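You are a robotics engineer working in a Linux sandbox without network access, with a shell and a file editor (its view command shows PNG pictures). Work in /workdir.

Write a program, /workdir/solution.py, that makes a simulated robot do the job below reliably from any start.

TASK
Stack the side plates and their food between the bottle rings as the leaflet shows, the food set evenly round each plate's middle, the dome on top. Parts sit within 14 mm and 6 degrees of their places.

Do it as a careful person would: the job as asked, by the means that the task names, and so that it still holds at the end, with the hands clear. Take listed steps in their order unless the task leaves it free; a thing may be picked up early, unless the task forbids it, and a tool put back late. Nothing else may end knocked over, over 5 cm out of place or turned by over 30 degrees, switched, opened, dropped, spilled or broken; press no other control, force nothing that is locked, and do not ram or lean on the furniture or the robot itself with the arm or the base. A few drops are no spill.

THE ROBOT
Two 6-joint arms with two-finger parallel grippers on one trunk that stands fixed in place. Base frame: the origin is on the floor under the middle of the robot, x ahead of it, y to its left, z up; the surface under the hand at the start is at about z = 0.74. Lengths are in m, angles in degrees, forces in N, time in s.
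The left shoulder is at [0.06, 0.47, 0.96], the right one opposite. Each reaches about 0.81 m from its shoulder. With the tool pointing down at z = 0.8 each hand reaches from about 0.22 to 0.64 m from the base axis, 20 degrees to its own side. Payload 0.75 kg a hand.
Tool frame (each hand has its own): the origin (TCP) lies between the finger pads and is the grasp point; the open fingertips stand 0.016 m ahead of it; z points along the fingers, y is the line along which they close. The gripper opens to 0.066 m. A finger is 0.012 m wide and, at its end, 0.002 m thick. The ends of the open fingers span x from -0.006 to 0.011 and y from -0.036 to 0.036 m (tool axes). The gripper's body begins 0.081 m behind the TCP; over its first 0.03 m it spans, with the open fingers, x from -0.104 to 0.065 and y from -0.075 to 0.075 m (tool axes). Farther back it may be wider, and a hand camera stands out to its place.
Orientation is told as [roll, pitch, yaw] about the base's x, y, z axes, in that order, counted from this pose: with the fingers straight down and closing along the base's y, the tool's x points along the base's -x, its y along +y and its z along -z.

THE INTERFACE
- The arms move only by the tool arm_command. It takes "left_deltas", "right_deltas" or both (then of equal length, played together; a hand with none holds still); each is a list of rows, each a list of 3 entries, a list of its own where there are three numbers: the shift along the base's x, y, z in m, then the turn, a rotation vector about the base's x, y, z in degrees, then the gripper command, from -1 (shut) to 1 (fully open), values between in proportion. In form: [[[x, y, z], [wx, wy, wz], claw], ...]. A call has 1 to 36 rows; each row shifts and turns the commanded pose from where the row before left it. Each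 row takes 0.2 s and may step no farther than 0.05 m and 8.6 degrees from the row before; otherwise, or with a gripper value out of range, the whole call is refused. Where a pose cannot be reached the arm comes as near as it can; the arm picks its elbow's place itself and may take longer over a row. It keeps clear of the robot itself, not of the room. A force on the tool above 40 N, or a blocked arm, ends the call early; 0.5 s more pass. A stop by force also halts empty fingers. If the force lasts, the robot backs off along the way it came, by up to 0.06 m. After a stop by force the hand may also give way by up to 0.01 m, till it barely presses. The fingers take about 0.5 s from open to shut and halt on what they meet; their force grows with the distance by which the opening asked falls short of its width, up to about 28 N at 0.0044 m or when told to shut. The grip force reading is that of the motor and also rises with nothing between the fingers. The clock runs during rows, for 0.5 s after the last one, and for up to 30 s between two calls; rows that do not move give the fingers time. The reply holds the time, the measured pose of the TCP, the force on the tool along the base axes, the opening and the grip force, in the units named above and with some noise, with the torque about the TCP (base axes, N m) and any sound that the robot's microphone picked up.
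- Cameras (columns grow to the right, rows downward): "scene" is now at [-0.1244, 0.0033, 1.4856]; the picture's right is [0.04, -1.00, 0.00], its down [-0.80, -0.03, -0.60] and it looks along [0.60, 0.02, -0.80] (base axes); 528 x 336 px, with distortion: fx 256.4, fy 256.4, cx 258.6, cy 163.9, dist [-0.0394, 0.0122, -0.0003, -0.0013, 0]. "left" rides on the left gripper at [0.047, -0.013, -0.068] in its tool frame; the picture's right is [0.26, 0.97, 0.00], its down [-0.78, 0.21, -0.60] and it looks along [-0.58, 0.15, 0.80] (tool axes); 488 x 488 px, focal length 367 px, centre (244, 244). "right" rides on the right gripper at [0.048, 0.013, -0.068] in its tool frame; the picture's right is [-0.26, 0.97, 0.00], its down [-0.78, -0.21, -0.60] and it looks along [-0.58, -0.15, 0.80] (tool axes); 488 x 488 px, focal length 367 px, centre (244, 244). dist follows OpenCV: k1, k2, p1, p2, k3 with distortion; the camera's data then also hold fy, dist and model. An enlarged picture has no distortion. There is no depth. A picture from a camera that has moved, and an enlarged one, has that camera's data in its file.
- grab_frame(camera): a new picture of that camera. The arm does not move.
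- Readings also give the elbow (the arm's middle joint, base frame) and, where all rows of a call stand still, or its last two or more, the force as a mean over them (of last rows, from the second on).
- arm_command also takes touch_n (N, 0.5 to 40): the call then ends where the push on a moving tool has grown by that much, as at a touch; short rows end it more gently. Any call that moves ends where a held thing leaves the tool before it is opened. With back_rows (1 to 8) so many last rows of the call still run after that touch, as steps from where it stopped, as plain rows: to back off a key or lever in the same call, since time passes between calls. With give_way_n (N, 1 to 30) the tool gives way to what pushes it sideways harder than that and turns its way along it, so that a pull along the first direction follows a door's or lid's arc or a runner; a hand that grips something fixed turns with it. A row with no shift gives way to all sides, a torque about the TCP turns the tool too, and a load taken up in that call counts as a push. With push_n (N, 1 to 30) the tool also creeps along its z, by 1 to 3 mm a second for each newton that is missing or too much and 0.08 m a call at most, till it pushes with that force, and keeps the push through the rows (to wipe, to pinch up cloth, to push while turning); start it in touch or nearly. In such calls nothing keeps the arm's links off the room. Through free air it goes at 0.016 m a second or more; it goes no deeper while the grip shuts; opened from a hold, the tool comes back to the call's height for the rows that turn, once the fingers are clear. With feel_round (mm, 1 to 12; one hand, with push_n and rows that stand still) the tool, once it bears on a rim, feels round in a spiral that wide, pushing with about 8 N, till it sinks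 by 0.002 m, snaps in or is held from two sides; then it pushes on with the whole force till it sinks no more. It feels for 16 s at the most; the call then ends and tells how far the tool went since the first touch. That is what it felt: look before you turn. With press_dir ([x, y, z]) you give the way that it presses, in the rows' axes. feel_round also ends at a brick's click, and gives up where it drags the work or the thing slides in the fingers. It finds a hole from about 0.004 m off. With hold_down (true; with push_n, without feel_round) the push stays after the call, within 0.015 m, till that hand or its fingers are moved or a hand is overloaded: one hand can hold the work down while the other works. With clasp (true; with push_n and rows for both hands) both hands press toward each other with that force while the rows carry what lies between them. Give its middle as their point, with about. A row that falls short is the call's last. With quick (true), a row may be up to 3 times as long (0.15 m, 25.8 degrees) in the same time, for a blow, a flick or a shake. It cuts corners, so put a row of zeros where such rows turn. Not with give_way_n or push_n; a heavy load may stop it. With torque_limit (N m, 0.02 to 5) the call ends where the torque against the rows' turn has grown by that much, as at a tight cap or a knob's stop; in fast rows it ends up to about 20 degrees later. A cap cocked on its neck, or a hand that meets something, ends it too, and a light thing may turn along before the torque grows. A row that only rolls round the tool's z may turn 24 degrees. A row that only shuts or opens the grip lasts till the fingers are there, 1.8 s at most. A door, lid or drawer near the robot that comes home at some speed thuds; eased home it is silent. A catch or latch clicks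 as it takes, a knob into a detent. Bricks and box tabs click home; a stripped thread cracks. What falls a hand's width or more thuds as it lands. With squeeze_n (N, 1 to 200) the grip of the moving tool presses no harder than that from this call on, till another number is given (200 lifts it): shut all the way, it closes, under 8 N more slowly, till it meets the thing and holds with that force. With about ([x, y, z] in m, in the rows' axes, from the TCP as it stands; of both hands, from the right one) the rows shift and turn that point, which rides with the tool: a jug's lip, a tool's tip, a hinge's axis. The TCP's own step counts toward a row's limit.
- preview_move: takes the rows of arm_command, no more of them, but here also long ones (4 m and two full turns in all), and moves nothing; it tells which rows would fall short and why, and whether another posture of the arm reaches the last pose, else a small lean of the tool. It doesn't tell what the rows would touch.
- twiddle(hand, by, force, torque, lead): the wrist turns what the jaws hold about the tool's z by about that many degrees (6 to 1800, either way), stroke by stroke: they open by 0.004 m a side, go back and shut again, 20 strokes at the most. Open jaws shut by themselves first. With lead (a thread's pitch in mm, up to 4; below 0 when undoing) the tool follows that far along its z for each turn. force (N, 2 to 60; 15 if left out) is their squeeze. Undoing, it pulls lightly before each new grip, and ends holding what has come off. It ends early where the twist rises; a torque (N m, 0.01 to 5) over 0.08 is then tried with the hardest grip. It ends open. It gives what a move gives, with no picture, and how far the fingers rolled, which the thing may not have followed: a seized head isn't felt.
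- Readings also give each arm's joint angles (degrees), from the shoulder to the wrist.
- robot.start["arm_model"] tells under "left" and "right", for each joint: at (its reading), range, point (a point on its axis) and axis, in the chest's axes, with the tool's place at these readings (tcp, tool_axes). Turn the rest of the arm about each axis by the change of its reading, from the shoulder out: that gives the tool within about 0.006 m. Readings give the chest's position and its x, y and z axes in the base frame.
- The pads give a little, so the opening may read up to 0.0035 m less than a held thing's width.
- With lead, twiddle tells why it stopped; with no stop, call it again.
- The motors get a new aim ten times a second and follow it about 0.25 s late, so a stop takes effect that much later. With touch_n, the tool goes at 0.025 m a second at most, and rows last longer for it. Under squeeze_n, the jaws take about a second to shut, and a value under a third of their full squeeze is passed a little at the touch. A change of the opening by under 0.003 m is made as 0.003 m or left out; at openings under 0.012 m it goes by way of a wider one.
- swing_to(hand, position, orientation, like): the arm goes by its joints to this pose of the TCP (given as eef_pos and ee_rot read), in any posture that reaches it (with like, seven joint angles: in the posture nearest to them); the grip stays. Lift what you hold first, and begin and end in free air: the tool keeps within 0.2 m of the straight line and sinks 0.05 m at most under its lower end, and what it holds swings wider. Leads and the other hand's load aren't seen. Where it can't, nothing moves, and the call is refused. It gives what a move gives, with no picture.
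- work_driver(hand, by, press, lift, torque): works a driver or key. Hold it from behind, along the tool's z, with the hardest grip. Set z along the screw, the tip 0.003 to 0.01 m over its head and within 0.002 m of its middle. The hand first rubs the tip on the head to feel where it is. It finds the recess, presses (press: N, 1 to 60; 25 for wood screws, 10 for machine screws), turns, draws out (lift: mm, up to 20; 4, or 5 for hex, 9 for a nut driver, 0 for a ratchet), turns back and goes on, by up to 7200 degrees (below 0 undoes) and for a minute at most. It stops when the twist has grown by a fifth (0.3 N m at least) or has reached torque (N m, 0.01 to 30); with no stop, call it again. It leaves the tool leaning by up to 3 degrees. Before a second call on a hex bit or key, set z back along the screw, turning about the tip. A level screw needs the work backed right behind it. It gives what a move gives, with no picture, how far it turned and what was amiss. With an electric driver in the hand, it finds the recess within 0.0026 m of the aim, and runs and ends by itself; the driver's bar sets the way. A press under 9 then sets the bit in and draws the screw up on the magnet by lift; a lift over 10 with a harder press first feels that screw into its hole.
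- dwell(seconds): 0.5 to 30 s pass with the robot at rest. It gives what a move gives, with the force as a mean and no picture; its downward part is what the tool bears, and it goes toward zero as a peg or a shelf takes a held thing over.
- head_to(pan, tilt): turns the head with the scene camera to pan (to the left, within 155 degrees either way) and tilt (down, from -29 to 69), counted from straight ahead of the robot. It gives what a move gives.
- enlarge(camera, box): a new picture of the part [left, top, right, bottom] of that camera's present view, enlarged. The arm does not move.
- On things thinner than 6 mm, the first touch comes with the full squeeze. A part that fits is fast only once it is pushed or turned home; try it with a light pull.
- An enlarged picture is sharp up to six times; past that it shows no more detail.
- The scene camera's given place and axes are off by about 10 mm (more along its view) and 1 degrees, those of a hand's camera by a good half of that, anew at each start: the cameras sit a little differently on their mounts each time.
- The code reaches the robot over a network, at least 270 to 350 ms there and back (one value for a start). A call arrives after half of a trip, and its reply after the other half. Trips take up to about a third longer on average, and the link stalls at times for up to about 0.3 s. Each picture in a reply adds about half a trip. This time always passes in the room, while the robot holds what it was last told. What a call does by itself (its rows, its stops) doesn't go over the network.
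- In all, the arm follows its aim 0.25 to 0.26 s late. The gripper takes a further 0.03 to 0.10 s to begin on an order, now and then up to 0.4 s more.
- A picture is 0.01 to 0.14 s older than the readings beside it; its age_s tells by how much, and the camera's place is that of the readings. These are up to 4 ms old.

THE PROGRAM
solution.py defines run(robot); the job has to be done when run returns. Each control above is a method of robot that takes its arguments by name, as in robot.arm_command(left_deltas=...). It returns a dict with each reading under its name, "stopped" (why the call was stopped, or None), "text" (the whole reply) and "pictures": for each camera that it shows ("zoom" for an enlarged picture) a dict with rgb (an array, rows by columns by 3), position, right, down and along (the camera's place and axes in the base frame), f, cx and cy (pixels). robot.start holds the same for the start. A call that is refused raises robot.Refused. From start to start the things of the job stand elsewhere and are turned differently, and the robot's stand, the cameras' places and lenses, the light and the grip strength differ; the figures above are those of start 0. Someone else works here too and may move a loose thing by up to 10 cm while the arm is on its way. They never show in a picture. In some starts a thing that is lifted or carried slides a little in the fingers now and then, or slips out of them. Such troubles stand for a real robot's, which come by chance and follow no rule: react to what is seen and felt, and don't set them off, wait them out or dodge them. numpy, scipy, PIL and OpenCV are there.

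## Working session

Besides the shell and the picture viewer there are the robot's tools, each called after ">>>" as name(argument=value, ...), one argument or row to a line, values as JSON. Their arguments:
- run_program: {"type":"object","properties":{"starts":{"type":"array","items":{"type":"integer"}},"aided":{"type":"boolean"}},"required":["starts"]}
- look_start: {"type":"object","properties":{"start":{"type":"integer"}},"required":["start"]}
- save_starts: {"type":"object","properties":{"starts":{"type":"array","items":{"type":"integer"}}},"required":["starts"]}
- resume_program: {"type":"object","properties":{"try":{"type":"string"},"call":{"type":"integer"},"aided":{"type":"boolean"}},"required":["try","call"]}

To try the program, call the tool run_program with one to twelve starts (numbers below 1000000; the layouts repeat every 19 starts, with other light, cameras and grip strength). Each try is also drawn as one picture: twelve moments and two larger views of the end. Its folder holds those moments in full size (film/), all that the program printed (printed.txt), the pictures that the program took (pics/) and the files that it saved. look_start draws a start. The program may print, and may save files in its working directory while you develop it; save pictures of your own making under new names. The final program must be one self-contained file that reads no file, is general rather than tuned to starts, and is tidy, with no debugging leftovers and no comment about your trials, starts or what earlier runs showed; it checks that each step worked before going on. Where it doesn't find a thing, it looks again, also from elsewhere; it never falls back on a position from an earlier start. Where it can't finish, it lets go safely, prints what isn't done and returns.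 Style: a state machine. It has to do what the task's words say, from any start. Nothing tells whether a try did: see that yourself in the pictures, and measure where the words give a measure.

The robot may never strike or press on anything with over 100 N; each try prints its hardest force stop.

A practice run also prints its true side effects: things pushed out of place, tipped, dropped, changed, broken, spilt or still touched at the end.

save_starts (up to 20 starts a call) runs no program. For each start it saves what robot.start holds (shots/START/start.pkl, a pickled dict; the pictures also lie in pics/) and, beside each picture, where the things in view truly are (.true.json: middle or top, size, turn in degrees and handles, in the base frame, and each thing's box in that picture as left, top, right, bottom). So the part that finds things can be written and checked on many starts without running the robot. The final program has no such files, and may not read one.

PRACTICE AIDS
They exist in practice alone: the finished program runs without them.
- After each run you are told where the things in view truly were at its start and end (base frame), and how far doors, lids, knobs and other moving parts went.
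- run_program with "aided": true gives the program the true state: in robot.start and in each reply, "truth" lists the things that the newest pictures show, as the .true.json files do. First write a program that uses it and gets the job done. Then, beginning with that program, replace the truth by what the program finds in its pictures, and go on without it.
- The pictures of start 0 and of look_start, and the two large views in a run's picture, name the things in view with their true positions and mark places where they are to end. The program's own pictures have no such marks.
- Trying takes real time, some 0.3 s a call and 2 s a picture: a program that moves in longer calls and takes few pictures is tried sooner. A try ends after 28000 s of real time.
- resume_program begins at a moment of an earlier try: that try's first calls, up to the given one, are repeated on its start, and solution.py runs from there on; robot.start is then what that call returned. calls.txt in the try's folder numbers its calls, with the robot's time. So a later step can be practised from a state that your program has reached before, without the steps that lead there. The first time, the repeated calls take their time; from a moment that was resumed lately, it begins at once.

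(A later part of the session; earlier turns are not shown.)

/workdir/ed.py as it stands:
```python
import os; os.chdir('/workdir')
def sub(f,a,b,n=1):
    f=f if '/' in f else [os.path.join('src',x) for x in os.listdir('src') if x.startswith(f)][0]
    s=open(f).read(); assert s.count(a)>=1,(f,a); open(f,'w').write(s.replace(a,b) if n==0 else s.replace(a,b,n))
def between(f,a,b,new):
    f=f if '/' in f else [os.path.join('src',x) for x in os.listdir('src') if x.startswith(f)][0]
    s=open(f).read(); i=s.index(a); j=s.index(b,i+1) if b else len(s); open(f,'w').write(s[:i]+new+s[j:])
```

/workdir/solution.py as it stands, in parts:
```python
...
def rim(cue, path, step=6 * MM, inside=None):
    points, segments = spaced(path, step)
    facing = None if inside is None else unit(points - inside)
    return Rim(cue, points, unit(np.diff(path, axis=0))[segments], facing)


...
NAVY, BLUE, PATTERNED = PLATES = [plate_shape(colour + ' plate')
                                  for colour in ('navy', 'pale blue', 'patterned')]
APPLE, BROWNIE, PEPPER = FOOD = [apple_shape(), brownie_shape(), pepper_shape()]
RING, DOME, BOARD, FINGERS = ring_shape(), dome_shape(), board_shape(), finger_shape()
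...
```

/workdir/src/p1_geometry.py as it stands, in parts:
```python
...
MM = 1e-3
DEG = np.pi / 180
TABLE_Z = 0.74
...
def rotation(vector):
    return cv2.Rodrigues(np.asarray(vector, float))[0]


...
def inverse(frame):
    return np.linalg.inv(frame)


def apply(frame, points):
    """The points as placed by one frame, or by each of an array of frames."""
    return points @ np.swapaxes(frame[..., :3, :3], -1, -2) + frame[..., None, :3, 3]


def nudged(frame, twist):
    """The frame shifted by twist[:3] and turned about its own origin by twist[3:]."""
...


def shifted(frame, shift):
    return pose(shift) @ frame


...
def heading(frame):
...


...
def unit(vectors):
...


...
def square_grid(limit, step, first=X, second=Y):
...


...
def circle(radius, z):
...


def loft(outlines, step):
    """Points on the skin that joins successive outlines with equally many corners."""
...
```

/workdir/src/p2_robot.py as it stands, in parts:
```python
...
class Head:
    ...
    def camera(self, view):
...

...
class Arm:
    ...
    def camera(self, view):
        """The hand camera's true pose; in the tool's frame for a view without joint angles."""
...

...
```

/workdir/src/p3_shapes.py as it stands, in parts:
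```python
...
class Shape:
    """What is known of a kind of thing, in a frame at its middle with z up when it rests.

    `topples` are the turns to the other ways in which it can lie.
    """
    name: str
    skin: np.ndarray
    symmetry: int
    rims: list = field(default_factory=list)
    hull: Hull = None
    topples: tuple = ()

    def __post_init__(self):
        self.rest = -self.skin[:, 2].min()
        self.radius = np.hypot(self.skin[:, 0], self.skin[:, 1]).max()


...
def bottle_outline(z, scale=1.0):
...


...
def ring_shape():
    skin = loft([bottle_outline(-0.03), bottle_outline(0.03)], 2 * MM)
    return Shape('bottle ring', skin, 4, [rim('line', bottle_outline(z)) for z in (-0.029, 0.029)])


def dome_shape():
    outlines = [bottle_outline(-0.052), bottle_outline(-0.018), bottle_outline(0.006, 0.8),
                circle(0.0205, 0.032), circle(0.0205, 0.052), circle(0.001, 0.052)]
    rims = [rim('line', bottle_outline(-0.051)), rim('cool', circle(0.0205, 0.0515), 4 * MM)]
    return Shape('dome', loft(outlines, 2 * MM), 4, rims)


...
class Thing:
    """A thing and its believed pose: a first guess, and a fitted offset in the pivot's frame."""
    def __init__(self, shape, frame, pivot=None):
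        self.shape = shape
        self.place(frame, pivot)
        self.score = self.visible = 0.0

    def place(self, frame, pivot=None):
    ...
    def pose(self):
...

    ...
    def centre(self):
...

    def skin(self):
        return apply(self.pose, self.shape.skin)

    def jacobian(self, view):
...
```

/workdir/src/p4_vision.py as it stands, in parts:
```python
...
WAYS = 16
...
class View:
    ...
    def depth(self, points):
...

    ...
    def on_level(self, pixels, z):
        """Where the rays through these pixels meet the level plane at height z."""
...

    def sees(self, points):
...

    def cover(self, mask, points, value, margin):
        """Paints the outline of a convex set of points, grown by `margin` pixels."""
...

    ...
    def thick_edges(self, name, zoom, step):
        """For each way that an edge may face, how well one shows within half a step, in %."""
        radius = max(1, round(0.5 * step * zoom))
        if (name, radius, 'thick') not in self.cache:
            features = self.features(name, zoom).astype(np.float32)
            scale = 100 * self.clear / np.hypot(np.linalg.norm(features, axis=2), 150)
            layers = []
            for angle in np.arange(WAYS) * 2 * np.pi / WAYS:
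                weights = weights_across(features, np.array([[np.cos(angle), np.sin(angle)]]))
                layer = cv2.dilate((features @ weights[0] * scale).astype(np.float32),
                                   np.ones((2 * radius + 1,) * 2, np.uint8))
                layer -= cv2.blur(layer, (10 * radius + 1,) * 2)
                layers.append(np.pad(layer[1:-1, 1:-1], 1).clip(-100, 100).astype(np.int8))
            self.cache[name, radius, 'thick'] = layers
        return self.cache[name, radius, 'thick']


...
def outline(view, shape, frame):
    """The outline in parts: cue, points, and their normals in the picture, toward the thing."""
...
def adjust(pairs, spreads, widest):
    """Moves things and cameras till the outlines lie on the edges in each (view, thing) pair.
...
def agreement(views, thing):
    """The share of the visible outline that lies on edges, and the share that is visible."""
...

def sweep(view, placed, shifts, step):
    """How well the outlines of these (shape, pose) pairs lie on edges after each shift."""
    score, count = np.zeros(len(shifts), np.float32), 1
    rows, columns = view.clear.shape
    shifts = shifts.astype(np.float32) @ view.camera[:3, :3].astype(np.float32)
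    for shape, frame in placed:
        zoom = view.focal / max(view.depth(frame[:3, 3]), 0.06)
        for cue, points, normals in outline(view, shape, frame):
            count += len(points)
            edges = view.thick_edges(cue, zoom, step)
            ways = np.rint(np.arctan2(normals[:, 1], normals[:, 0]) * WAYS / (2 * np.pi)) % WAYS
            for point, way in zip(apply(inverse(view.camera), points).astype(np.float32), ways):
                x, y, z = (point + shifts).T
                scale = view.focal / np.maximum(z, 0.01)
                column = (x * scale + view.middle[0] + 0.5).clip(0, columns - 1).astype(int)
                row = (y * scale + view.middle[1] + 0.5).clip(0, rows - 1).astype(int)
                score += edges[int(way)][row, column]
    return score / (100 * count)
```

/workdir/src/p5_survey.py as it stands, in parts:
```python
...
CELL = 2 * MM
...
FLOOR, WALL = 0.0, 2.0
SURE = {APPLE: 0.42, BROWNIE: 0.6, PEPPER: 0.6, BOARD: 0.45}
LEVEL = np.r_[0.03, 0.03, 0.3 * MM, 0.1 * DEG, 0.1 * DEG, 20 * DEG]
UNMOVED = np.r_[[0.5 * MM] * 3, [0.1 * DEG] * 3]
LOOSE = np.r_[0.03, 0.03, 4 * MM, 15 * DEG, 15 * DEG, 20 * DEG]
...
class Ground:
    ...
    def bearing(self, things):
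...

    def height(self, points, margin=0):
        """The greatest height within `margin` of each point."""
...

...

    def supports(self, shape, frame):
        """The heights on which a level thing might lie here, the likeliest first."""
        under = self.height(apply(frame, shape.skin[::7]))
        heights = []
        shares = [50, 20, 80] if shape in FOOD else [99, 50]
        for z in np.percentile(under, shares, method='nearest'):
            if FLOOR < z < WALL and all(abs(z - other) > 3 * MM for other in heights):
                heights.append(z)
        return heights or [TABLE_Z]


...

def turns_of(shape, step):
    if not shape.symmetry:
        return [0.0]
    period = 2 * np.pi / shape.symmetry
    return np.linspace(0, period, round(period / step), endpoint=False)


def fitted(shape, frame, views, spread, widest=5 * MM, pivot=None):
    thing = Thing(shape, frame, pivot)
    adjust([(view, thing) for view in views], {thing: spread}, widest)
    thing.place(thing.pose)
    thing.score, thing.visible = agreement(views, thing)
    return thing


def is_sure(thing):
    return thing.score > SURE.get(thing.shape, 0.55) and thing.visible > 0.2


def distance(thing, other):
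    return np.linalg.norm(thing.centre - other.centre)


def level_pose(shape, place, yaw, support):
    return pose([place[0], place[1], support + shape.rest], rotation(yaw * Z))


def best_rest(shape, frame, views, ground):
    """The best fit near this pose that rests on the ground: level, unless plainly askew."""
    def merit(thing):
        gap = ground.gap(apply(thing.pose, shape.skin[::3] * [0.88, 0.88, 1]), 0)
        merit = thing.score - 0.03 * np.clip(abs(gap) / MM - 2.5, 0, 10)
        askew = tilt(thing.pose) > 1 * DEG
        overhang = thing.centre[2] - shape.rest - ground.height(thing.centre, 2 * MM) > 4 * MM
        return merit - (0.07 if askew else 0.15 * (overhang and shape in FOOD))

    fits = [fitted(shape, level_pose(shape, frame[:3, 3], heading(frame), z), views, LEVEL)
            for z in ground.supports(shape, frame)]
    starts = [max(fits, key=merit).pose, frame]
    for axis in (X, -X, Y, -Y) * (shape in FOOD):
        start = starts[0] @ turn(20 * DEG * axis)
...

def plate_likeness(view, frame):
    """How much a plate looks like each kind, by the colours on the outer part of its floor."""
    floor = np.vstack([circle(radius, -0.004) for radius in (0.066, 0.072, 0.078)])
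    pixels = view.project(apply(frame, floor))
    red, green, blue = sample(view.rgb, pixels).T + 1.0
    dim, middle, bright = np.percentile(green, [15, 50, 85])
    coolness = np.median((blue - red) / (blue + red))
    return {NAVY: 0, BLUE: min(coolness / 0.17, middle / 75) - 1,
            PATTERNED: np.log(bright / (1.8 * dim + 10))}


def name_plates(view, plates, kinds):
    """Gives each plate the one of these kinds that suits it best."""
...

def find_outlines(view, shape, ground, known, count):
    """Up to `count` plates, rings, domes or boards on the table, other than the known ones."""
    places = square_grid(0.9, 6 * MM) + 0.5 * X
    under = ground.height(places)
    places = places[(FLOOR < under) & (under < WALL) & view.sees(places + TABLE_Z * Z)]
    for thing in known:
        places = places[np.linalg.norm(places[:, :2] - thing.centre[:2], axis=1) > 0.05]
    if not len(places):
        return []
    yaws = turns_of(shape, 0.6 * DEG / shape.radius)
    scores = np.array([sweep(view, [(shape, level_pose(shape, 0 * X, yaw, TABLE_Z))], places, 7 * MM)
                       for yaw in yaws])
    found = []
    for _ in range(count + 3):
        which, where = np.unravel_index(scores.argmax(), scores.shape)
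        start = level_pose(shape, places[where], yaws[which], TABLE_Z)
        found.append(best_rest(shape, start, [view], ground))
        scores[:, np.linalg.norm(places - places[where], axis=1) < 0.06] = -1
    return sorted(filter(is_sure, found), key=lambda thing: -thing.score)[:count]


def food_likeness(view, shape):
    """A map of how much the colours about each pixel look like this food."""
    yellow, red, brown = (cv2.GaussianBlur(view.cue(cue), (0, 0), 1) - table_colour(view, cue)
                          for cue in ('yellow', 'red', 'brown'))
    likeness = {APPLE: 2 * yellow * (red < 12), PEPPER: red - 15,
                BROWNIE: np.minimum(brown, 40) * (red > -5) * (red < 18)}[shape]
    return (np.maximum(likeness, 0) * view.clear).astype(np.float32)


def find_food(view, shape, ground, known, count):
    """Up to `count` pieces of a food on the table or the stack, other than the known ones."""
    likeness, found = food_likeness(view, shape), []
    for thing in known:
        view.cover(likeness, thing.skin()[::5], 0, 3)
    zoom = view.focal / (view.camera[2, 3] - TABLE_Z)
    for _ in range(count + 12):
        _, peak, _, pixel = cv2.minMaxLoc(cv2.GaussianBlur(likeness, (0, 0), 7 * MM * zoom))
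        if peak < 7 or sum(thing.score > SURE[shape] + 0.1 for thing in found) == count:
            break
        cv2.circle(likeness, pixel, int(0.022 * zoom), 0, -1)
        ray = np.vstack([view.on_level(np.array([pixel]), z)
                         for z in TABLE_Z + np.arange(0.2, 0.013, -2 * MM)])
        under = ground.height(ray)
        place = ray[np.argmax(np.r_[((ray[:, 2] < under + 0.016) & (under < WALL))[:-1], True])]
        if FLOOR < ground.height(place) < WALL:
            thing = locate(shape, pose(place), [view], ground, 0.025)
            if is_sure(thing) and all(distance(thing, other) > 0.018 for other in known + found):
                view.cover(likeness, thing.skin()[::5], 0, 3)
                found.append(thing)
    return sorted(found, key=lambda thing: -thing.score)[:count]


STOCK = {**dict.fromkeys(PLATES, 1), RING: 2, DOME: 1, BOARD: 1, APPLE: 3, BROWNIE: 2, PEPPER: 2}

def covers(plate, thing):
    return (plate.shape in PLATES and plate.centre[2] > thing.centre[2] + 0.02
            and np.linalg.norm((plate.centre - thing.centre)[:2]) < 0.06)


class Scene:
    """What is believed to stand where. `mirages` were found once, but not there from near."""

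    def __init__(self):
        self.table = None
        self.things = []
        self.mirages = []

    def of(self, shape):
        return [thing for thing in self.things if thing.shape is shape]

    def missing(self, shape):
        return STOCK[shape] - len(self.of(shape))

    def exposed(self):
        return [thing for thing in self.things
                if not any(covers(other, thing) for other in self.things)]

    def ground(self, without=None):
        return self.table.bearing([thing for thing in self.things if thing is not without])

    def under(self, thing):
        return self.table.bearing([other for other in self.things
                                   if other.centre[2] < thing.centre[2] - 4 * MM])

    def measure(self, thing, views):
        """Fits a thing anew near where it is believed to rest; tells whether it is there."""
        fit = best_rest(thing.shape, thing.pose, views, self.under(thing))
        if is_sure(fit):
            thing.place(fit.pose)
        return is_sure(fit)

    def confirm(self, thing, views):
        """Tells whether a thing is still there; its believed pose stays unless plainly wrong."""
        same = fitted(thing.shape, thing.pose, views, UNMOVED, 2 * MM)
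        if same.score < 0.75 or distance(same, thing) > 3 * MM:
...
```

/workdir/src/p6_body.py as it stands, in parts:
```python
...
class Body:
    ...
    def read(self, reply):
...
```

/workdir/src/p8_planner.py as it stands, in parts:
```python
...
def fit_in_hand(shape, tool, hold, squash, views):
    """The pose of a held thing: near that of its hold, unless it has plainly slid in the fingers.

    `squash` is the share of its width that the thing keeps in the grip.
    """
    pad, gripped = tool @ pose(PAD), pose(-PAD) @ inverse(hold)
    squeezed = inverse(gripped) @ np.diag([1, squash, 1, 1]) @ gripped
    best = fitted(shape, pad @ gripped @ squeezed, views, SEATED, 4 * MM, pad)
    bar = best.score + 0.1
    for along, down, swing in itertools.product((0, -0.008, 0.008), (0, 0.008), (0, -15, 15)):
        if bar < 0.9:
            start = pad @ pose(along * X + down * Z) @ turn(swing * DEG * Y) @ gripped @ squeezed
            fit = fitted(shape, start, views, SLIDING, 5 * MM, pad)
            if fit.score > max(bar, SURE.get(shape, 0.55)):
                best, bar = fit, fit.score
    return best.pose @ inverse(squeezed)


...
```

```bash
cd /workdir && cp -r src src_014 && cat > /tmp/e.py <<'EOF'
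from ed import *
# shapes: opaque parts, doubt
sub('p3','''    `topples` are the turns to the other ways in which it can lie.
''','''    `topples` are the turns to the other ways in which it can lie. It is clear below `opaque`.
''')
sub('p3','''    topples: tuple = ()
''','''    topples: tuple = ()
    opaque: float = -1.0
''')
sub('p3','''    return Shape('bottle ring', skin, 4, [rim('line', bottle_outline(z)) for z in (-0.029, 0.029)])''',
'''    rims = [rim('line', bottle_outline(z)) for z in (-0.029, 0.029)]
    return Shape('bottle ring', skin, 4, rims, opaque=1.0)''')
sub('p3',"return Shape('dome', loft(outlines, 2 * MM), 4, rims)","return Shape('dome', loft(outlines, 2 * MM), 4, rims, opaque=0.032)")
sub('p3','''        self.score = self.visible = 0.0
''','''        self.score = self.visible = self.merit = 0.0
        self.doubtful = self.seen_close = False
        self.usual_score = 1.0
''')
sub('p3','''    def skin(self):
        return apply(self.pose, self.shape.skin)
''','''    def skin(self, stride=1):
        return apply(self.pose, self.shape.skin[::stride])
''')
between('p4','def sweep(',None,'''def sweep(view, placed, shifts, step):
    """How well the outlines of these (shape, pose) pairs lie on edges after each shift."""
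    score, count = np.zeros(len(shifts), np.float32), 1
    rows, columns = view.clear.shape
    shifts = (shifts @ view.camera[:3, :3]).T.astype(np.float32)
    middle = (view.middle + 0.5).astype(np.float32)
    for shape, frame in placed:
        zoom = view.focal / max(view.depth(frame[:3, 3]), 0.06)
        for cue, points, normals in outline(view, shape, frame):
            count += len(points)
            edges = view.thick_edges(cue, zoom, step)
            ways = np.rint(np.arctan2(normals[:, 1], normals[:, 0]) * WAYS / (2 * np.pi)) % WAYS
            local = apply(inverse(view.camera), points).astype(np.float32)
            for part in np.array_split(np.arange(len(local)), 1 + len(local) * len(score) // 100000):
                x, y, z = local[part].T[..., None] + shifts[:, None]
                scale = view.focal / np.maximum(z, 0.01)
                column = (x * scale + middle[0]).clip(0, columns - 1).astype(np.int32)
                row = (y * scale + middle[1]).clip(0, rows - 1).astype(np.int32)
                way = ways[part, None].astype(np.int32)
                score += edges.take((way * rows + row) * columns + column).sum(0)
    return score / (100 * count)
''')
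sub('p4',"self.cache[name, radius, 'thick'] = layers","self.cache[name, radius, 'thick'] = np.array(layers)")

sub('p5','SURE = {APPLE: 0.42, BROWNIE: 0.6, PEPPER: 0.6, BOARD: 0.45}','SURE = {**dict.fromkeys(PLATES + [RING, DOME], 0.55), **dict.fromkeys(FOOD, 0.6), BOARD: 0.45}')
sub('p5','''    def supports(self''','''    def landings(self, shape, axes, places):
        """The places, at the heights where a thing with these axes meets the ground there."""
        skin = shape.skin[::len(shape.skin) // (40 if shape in FOOD else 150)] @ axes.T
        under = self.height(places[:, None] + skin * [0.85, 0.85, 0], 0 if shape in FOOD else CELL)
        return np.c_[places[:, :2], (under - skin[:, 2]).max(1)]

    def supports(self''')
between('p5','def turns_of','def plate_likeness','''def turns_of(shape, step):
    if not shape.symmetry:
        return [0.0]
    period = 2 * np.pi / shape.symmetry
    return np.linspace(0, period, round(period / step), endpoint=False)


def attitudes(shape):
    """The axes with which a thing may lie: food on any side, the rest level or leaning."""
    if shape in FOOD:
        return [rotation(yaw * Z) @ rotation(topple)
                for topple in (0 * X, *shape.topples) for yaw in turns_of(shape, 12 * DEG)]
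    leans = [rotation(way * Z) @ X * angle * DEG
             for angle in (9, 21) for way in np.arange(8) * np.pi / 4]
    return [rotation(lean) @ rotation(yaw * Z)
            for lean in [0 * X] + leans for yaw in turns_of(shape, 9 * DEG)]


def lying_flat(shape, frame):
    """The nearest axes with which the thing lies flat."""
    ups = [frame[:3, :3] @ rotation(topple)[2] for topple in (0 * X, *shape.topples)]
    up = max(ups, key=lambda up: up[2])
    return rotation(unit(np.cross(up, Z)) * np.arccos(np.clip(up[2], -1, 1))) @ frame[:3, :3]


def is_toppled(thing):
    return lying_flat(thing.shape, thing.pose)[2, 2] < 0.9


def laid(shape, place, axes, support):
    """The pose at this place in which a thing with these axes reaches down to `support`."""
    return pose([place[0], place[1], support - (shape.skin @ axes[2]).min()], axes)


def level_pose(shape, place, yaw, support):
    return laid(shape, place, rotation(yaw * Z), support)


def fitted(shape, frame, views, spread, widest=5 * MM, pivot=None):
    thing = Thing(shape, frame, pivot)
    adjust([(view, thing) for view in views], {thing: spread}, widest)
    thing.place(thing.pose)
    thing.score, thing.visible = agreement(views, thing)
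    return thing


def is_sure(thing):
    return thing.score > SURE[thing.shape] and thing.visible > 0.2


def distance(thing, other):
    return np.linalg.norm(thing.centre - other.centre)


def best_rest(shape, frame, views, ground):
    """The best fit near this pose that rests on the ground: flat, unless plainly askew."""
    def weighed(start, spread):
        thing = fitted(shape, start, views, spread)
        skin = apply(thing.pose, shape.skin[::3] * [0.88, 0.88, 1])
        overhang = skin[:, 2].min() - ground.height(thing.centre, 2 * MM) > 4 * MM
        thing.merit = (thing.score * min(1, 0.5 + thing.visible) - 0.05 * is_toppled(thing)
                       - 0.03 * np.clip(abs(ground.gap(skin, 0)) / MM - 2.5, 0, 10)
                       - (0.07 if spread is LOOSE else 0.15 * (overhang and shape in FOOD)))
        return thing

    fits = [weighed(laid(shape, frame[:3, 3], lying_flat(shape, frame), z), LEVEL)
            for z in ground.supports(shape, frame)]
    starts = [max(fits, key=lambda thing: thing.merit).pose, frame]
    for axis in (X, -X, Y, -Y) * (shape in FOOD):
        start = nudged(starts[0], np.r_[0 * X, rotation(heading(frame) * Z) @ axis * 20 * DEG])
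        gap = ground.gap(apply(start, shape.skin[::3]), 0)
        starts.append(shifted(start, -Z * np.clip(gap, -0.015, 0.015)))
    return max(fits + [weighed(start, LOOSE) for start in starts], key=lambda thing: thing.merit)


def locate(shape, centre, views, ground, reach, known=()):
    """The best fit within `reach` of a point, however the thing lies, but not on a known one."""
    def is_new(places):
        gaps = [np.linalg.norm(places - thing.centre, axis=-1) for thing in known]
        return np.min(gaps + [np.ones(places.shape[:-1])], 0) > 0.02

    tile, step = (0.025, 2.5 * MM) if shape in FOOD else (0.05, 5 * MM)
    middles = square_grid(reach, 2 * tile) + centre
    guesses = []
    for middle, axes in itertools.product(middles, attitudes(shape)):
        places = ground.landings(shape, axes, square_grid(tile, step) + middle)
        start = pose(np.r_[middle[:2], places[:, 2].min().clip(TABLE_Z, 1)], axes)
        scores = is_new(places) * sum(
            sweep(view, [(shape, start)], places - start[:3, 3], 1.3 * step) for view in views)
        guesses.append((scores.max(), pose(places[scores.argmax()], axes)))
    guesses.sort(key=lambda guess: -guess[0])
    fits = [fitted(shape, start, views, LOOSE, 2 * step) for _, start in guesses[:6 * len(views)]]
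    fits.sort(key=lambda thing: -thing.score * is_new(thing.centre))
    rests = [best_rest(shape, start, views, ground)
             for start in [guesses[0][1]] + [thing.pose for thing in fits[:len(views)]]]
    best = max(rests, key=lambda thing: thing.merit * is_new(thing.centre))
    best.score *= is_new(best.centre)
    return best


''')
between('p5','def find_outlines','def food_likeness','''def find_outlines(view, shape, ground, known, count):
    """The likeliest `count` plates, rings, domes or boards on the table that are not yet known."""
    places = square_grid(0.9, 6 * MM) + 0.5 * X
    under = ground.height(places)
    places = places[(FLOOR < under) & (under < WALL) & view.sees(places + TABLE_Z * Z)]
    for thing in known:
        places = places[np.linalg.norm(places[:, :2] - thing.centre[:2], axis=1) > 0.05]
    if not len(places):
        return []
    yaws = turns_of(shape, 0.6 * DEG / shape.radius)
    scores = np.array([sweep(view, [(shape, level_pose(shape, 0 * X, yaw, TABLE_Z))], places, 7 * MM)
                       for yaw in yaws])
    found = []
    for _ in range(count + 3):
        which, where = np.unravel_index(scores.argmax(), scores.shape)
        start = level_pose(shape, places[where], yaws[which], TABLE_Z)
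        found.append(best_rest(shape, start, [view], ground))
        scores[:, np.linalg.norm(places - places[where], axis=1) < 0.06] = -1
    return likeliest(found, count)


def likeliest(things, count):
    things = [thing for thing in things if thing.merit > 0.6 * SURE[thing.shape]]
    return sorted(things, key=lambda thing: -thing.merit)[:count]


''')
between('p5','def find_food','STOCK =','''def find_food(view, shape, ground, known, count):
    """The likeliest `count` pieces of a food that are not yet known."""
    view = screened(view, [thing for thing in known if thing.shape in FOOD])
    likeness, found = food_likeness(view, shape), []
    zoom = view.focal / (view.camera[2, 3] - TABLE_Z)
    for _ in range(count + 8):
        blobs = cv2.GaussianBlur(likeness * view.clear, (0, 0), 7 * MM * zoom)
        _, peak, _, pixel = cv2.minMaxLoc(blobs)
        if peak < 7 or sum(map(is_sure, found)) == count:
            break
        cv2.circle(likeness, pixel, int(0.022 * zoom), 0, -1)
        ray = np.vstack([view.on_level(np.array([pixel]), z)
                         for z in TABLE_Z + np.arange(0.2, 0.013, -2 * MM)])
        under = ground.height(ray)
        place = ray[np.argmax(np.r_[((ray[:, 2] < under + 0.016) & (under < WALL))[:-1], True])]
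        if FLOOR < ground.height(place) < WALL:
            found.append(locate(shape, place, [view], ground, 0, known + found))
            view = screened(view, filter(is_sure, found[-1:]))
    return likeliest(found, count)


''')
sub('p5','''def plate_likeness''','''def screened(view, things):
    """The view without the parts that these things cover."""
    view = copy.copy(view)
    view.clear = view.clear.copy()
    for thing in things:
        opaque = thing.shape.skin[::5, 2] > thing.shape.opaque
        view.cover(view.clear, thing.skin(5)[opaque], 0, 2)
    return view


def plate_likeness''')
sub('p5',"    return (np.maximum(likeness, 0) * view.clear).astype(np.float32)","    return np.maximum(likeness, 0).astype(np.float32)")
between('p5','def covers(',None,'''def covers(plate, thing):
    return (plate.shape in PLATES and plate.centre[2] > thing.centre[2] + 0.02
            and np.linalg.norm((plate.centre - thing.centre)[:2]) < 0.06)


def may_hide(view, other, thing):
    ranges = [np.linalg.norm(each.centre - view.camera[:3, 3]) for each in (other, thing)]
    return (other.centre[2] > thing.centre[2] - thing.shape.rest + 8 * MM
            and ranges[0] < ranges[1] + thing.shape.radius)


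class Scene:
    """What is believed to stand where. `mirages` were found once, but not there from near."""

    def __init__(self):
        self.table = None
        self.things = []
        self.mirages = []

    def of(self, shape):
        return [thing for thing in self.things if thing.shape is shape]

    def missing(self, shape):
        return STOCK[shape] - len(self.of(shape))

    def besides(self, thing):
        return [other for other in self.things if other is not thing and not other.doubtful]

    def is_covered(self, thing):
        return any(covers(other, thing) for other in self.besides(thing))

    def ground(self, *without):
        return self.table.bearing([thing for thing in self.things if thing not in without])

    def under(self, thing):
        return self.table.bearing([other for other in self.besides(thing)
                                   if other.centre[2] < thing.centre[2] - 4 * MM
                                   or other.shape is BOARD])

    def views_of(self, thing, views):
        """The views without the parts in which other things may hide this one."""
        return [screened(view, [other for other in self.besides(thing) if may_hide(view, other, thing)])
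                for view in views]

    def measure(self, thing, views, reach=None):
        """Fits a thing anew in close views: where it is believed to be, else within `reach`."""
        views, ground = self.views_of(thing, views), self.under(thing)
        fit = best_rest(thing.shape, thing.pose, views, ground)
        if reach and fit.merit < 0.8:
            alike = [other for other in self.besides(thing)
                     if other.shape is thing.shape or {other.shape, thing.shape} <= {*PLATES}]
            fit = max(fit, locate(thing.shape, thing.centre, views, ground, reach, alike),
                      key=lambda thing: thing.merit * is_sure(thing))
        thing.seen_close, thing.doubtful = is_sure(fit), not is_sure(fit)
        if is_sure(fit):
            thing.place(fit.pose)
        return is_sure(fit)

    def check(self, view):
        """Casts doubt on each thing that no longer shows where it is believed to be."""
        for thing in self.things:
            if thing.shape is BOARD or thing.shape in FOOD and self.is_covered(thing):
                continue
            same = fitted(thing.shape, thing.pose, self.views_of(thing, [view]), UNMOVED, 2 * MM)
            score = same.score - 0.1 * max(distance(same, thing) / MM - 3, 0)
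            if same.visible > 0.25 and score < min(0.8 * SURE[thing.shape], thing.usual_score - 0.15):
                thing.doubtful, thing.usual_score = True, score

    def discover(self, view):
        """Searches a view for all that is missing, and gives what it has found."""
        count = len(self.things)
        kinds = [shape for shape in PLATES if self.missing(shape)]
        if kinds:
            plates = find_outlines(view, NAVY, self.ground(), self.things + self.mirages, len(kinds))
            self.things += name_plates(view, plates, kinds)
        for shape in [RING, DOME, BOARD] + FOOD:
            if self.missing(shape):
                find = find_food if shape in FOOD else find_outlines
                known = [thing for thing in self.things + self.mirages
                         if shape not in FOOD or thing.shape in FOOD]
                view.cache.clear()
                self.things += find(view, shape, self.ground(), known, self.missing(shape))
        view.cache.clear()
        self.things = [thing for thing in self.things if thing.shape is not BOARD or is_sure(thing)]
        return self.things[count:]
''')
for f in ('p5','p7'):
    import re,glob
    g=glob.glob('src/'+f+'*')[0]; s=open(g).read(); s=re.sub(r'\.skin\(\)\[::(\d+)\]',r'.skin(\1)',s); open(g,'w').write(s)
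sub('p8','SURE.get(shape, 0.55)','SURE[shape]')
EOF
python3 /tmp/e.py; cat t_surv.py | head -40; grep -c . v/all.txt; awk '/apple|brownie|pepper/ {print $1,$2,$(NF-2)}' v/all.txt | sed 's/\[[0-9.,-]*//' | sort | uniq -c | sort -k2 | head -50
```

```text
from lib import *
SS=[0,4,11,20,21,22,24,25,26,27,28,29]
def err(t,T):
    c=[u for u in T if u.shape is t.shape]
    u=min(c,key=lambda u:np.linalg.norm(u.centre-t.centre)); return (t.centre-u.centre)*1000,(wrapped(heading(t.pose)-heading(u.pose),2*np.pi/t.shape.symmetry)/DEG if t.shape.symmetry else 0),u
def survey(s):
    L=pickle.load(open(f'runs/007_start{s}/log.pkl','rb')); head=Head(); t0=time.time()
    v=top_view([L[i]['pic'] for i in(0,1,3,2)],head); tr=full_truth(s); T=true_things(tr)
    for t,r in zip(T,[r for r in tr if shape_of(r['name'])]): t.tilt=r['tilt']
    table=map_table(v); things=[]
    for sh,n in((NAVY,3),(RING,2),(DOME,1),(BOARD,1)): things+=find_outlines(v,sh,table,[],n)
    print(s,'%.1fs'%(time.time()-t0),' '.join('%s %.2f'%(t.shape.name[:5],t.score) for t in things))
    big=[err(t,T)[2] for t in things if t.shape is not BOARD]; adjust([(v,t) for t in big],{head:head.SPREAD},.02)
    things=[best_rest(t.shape,err(t,T)[2].pose,[v],table) if np.linalg.norm(err(t,T)[0])<40 else t for t in things]
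    table=map_table(v,things)
    for sh in FOOD:
        f=find_food(v,sh,table.bearing([t for t in things if t.shape not in FOOD]),[],2+(sh is APPLE)); things+=f
        print('  ',sh.name[:5],' | '.join('%.2f %s %.0f t%.0f/%d'%(t.score,err(t,T)[0].round(0),err(t,T)[1],tilt(t.pose)/DEG,err(t,T)[2].tilt) for t in f))
    return v,things,table
if __name__=='__main__':
  ims=[]
  for s in SS[int(sys.argv[1])::2]:
    v,things,table=survey(s); im=draw(v,things)
    h=table.height(v.on_level(np.indices(v.clear.shape)[::-1].reshape(2,-1).T,TABLE_Z)).reshape(v.clear.shape)
    im[h>1,0]=255; im[h<.5,2]=255
    ims.append(im[150:720,100:-100])
  mont(ims,2,f'v/o{sys.argv[1]}.png',(900,347))
287
     57 apple piece 0
     28 brownie  0
      1 brownie  16
      2 brownie  18
      2 brownie  19
      2 brownie  20
      1 brownie  21
      1 brownie  22
      1 brownie  23
      1 mini pepper 27
      1 mini pepper 39
      1 mini pepper 49
     35 mini pepper 5
```

```bash
cd /workdir; ls; wc -l src/*; cat build.sh
```

```text
build.sh
calfit.py
calreg.py
cases.pkl
e1.py
e2.py
e3.py
e4.py
e5.py
e6.py
e7.py
ed.py
explib.py
fing.py
grip.py
kin0.py
leaf.py
lib.py
mk.sh
mkcases.py
mont.py
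montage.py
ov.py
pics
pr.sh
rp.py
runs
servo.py
shots
solution.py
src
src_014
start0
sv.py
t_ap.py
t_ap2.py
t_b.py
t_cal.py
t_cal4.py
t_col.py
t_hold.py
t_plan.py
t_plan2.py
t_q.py
t_s2.py
t_shape0.py
t_shape1.py
t_shape2.py
t_shape3.py
t_slide.py
t_surv.py
t_sv.py
t_x.py
t_z.py
trk.py
v
   67 src/dev.py
  134 src/p1_geometry.py
  148 src/p2_robot.py
  156 src/p3_shapes.py
  276 src/p4_vision.py
  389 src/p5_survey.py
  224 src/p6_body.py
  104 src/p7_calibration.py
  203 src/p8_planner.py
  385 src/p9_job.py
 2086 total
#!/bin/bash
cd /workdir; cat src/p*.py > solution.py; [ -n "$1" ] && cat src/dev.py >> solution.py; python3 -c "compile(open('solution.py').read(),'s','exec')"; wc -l solution.py
```

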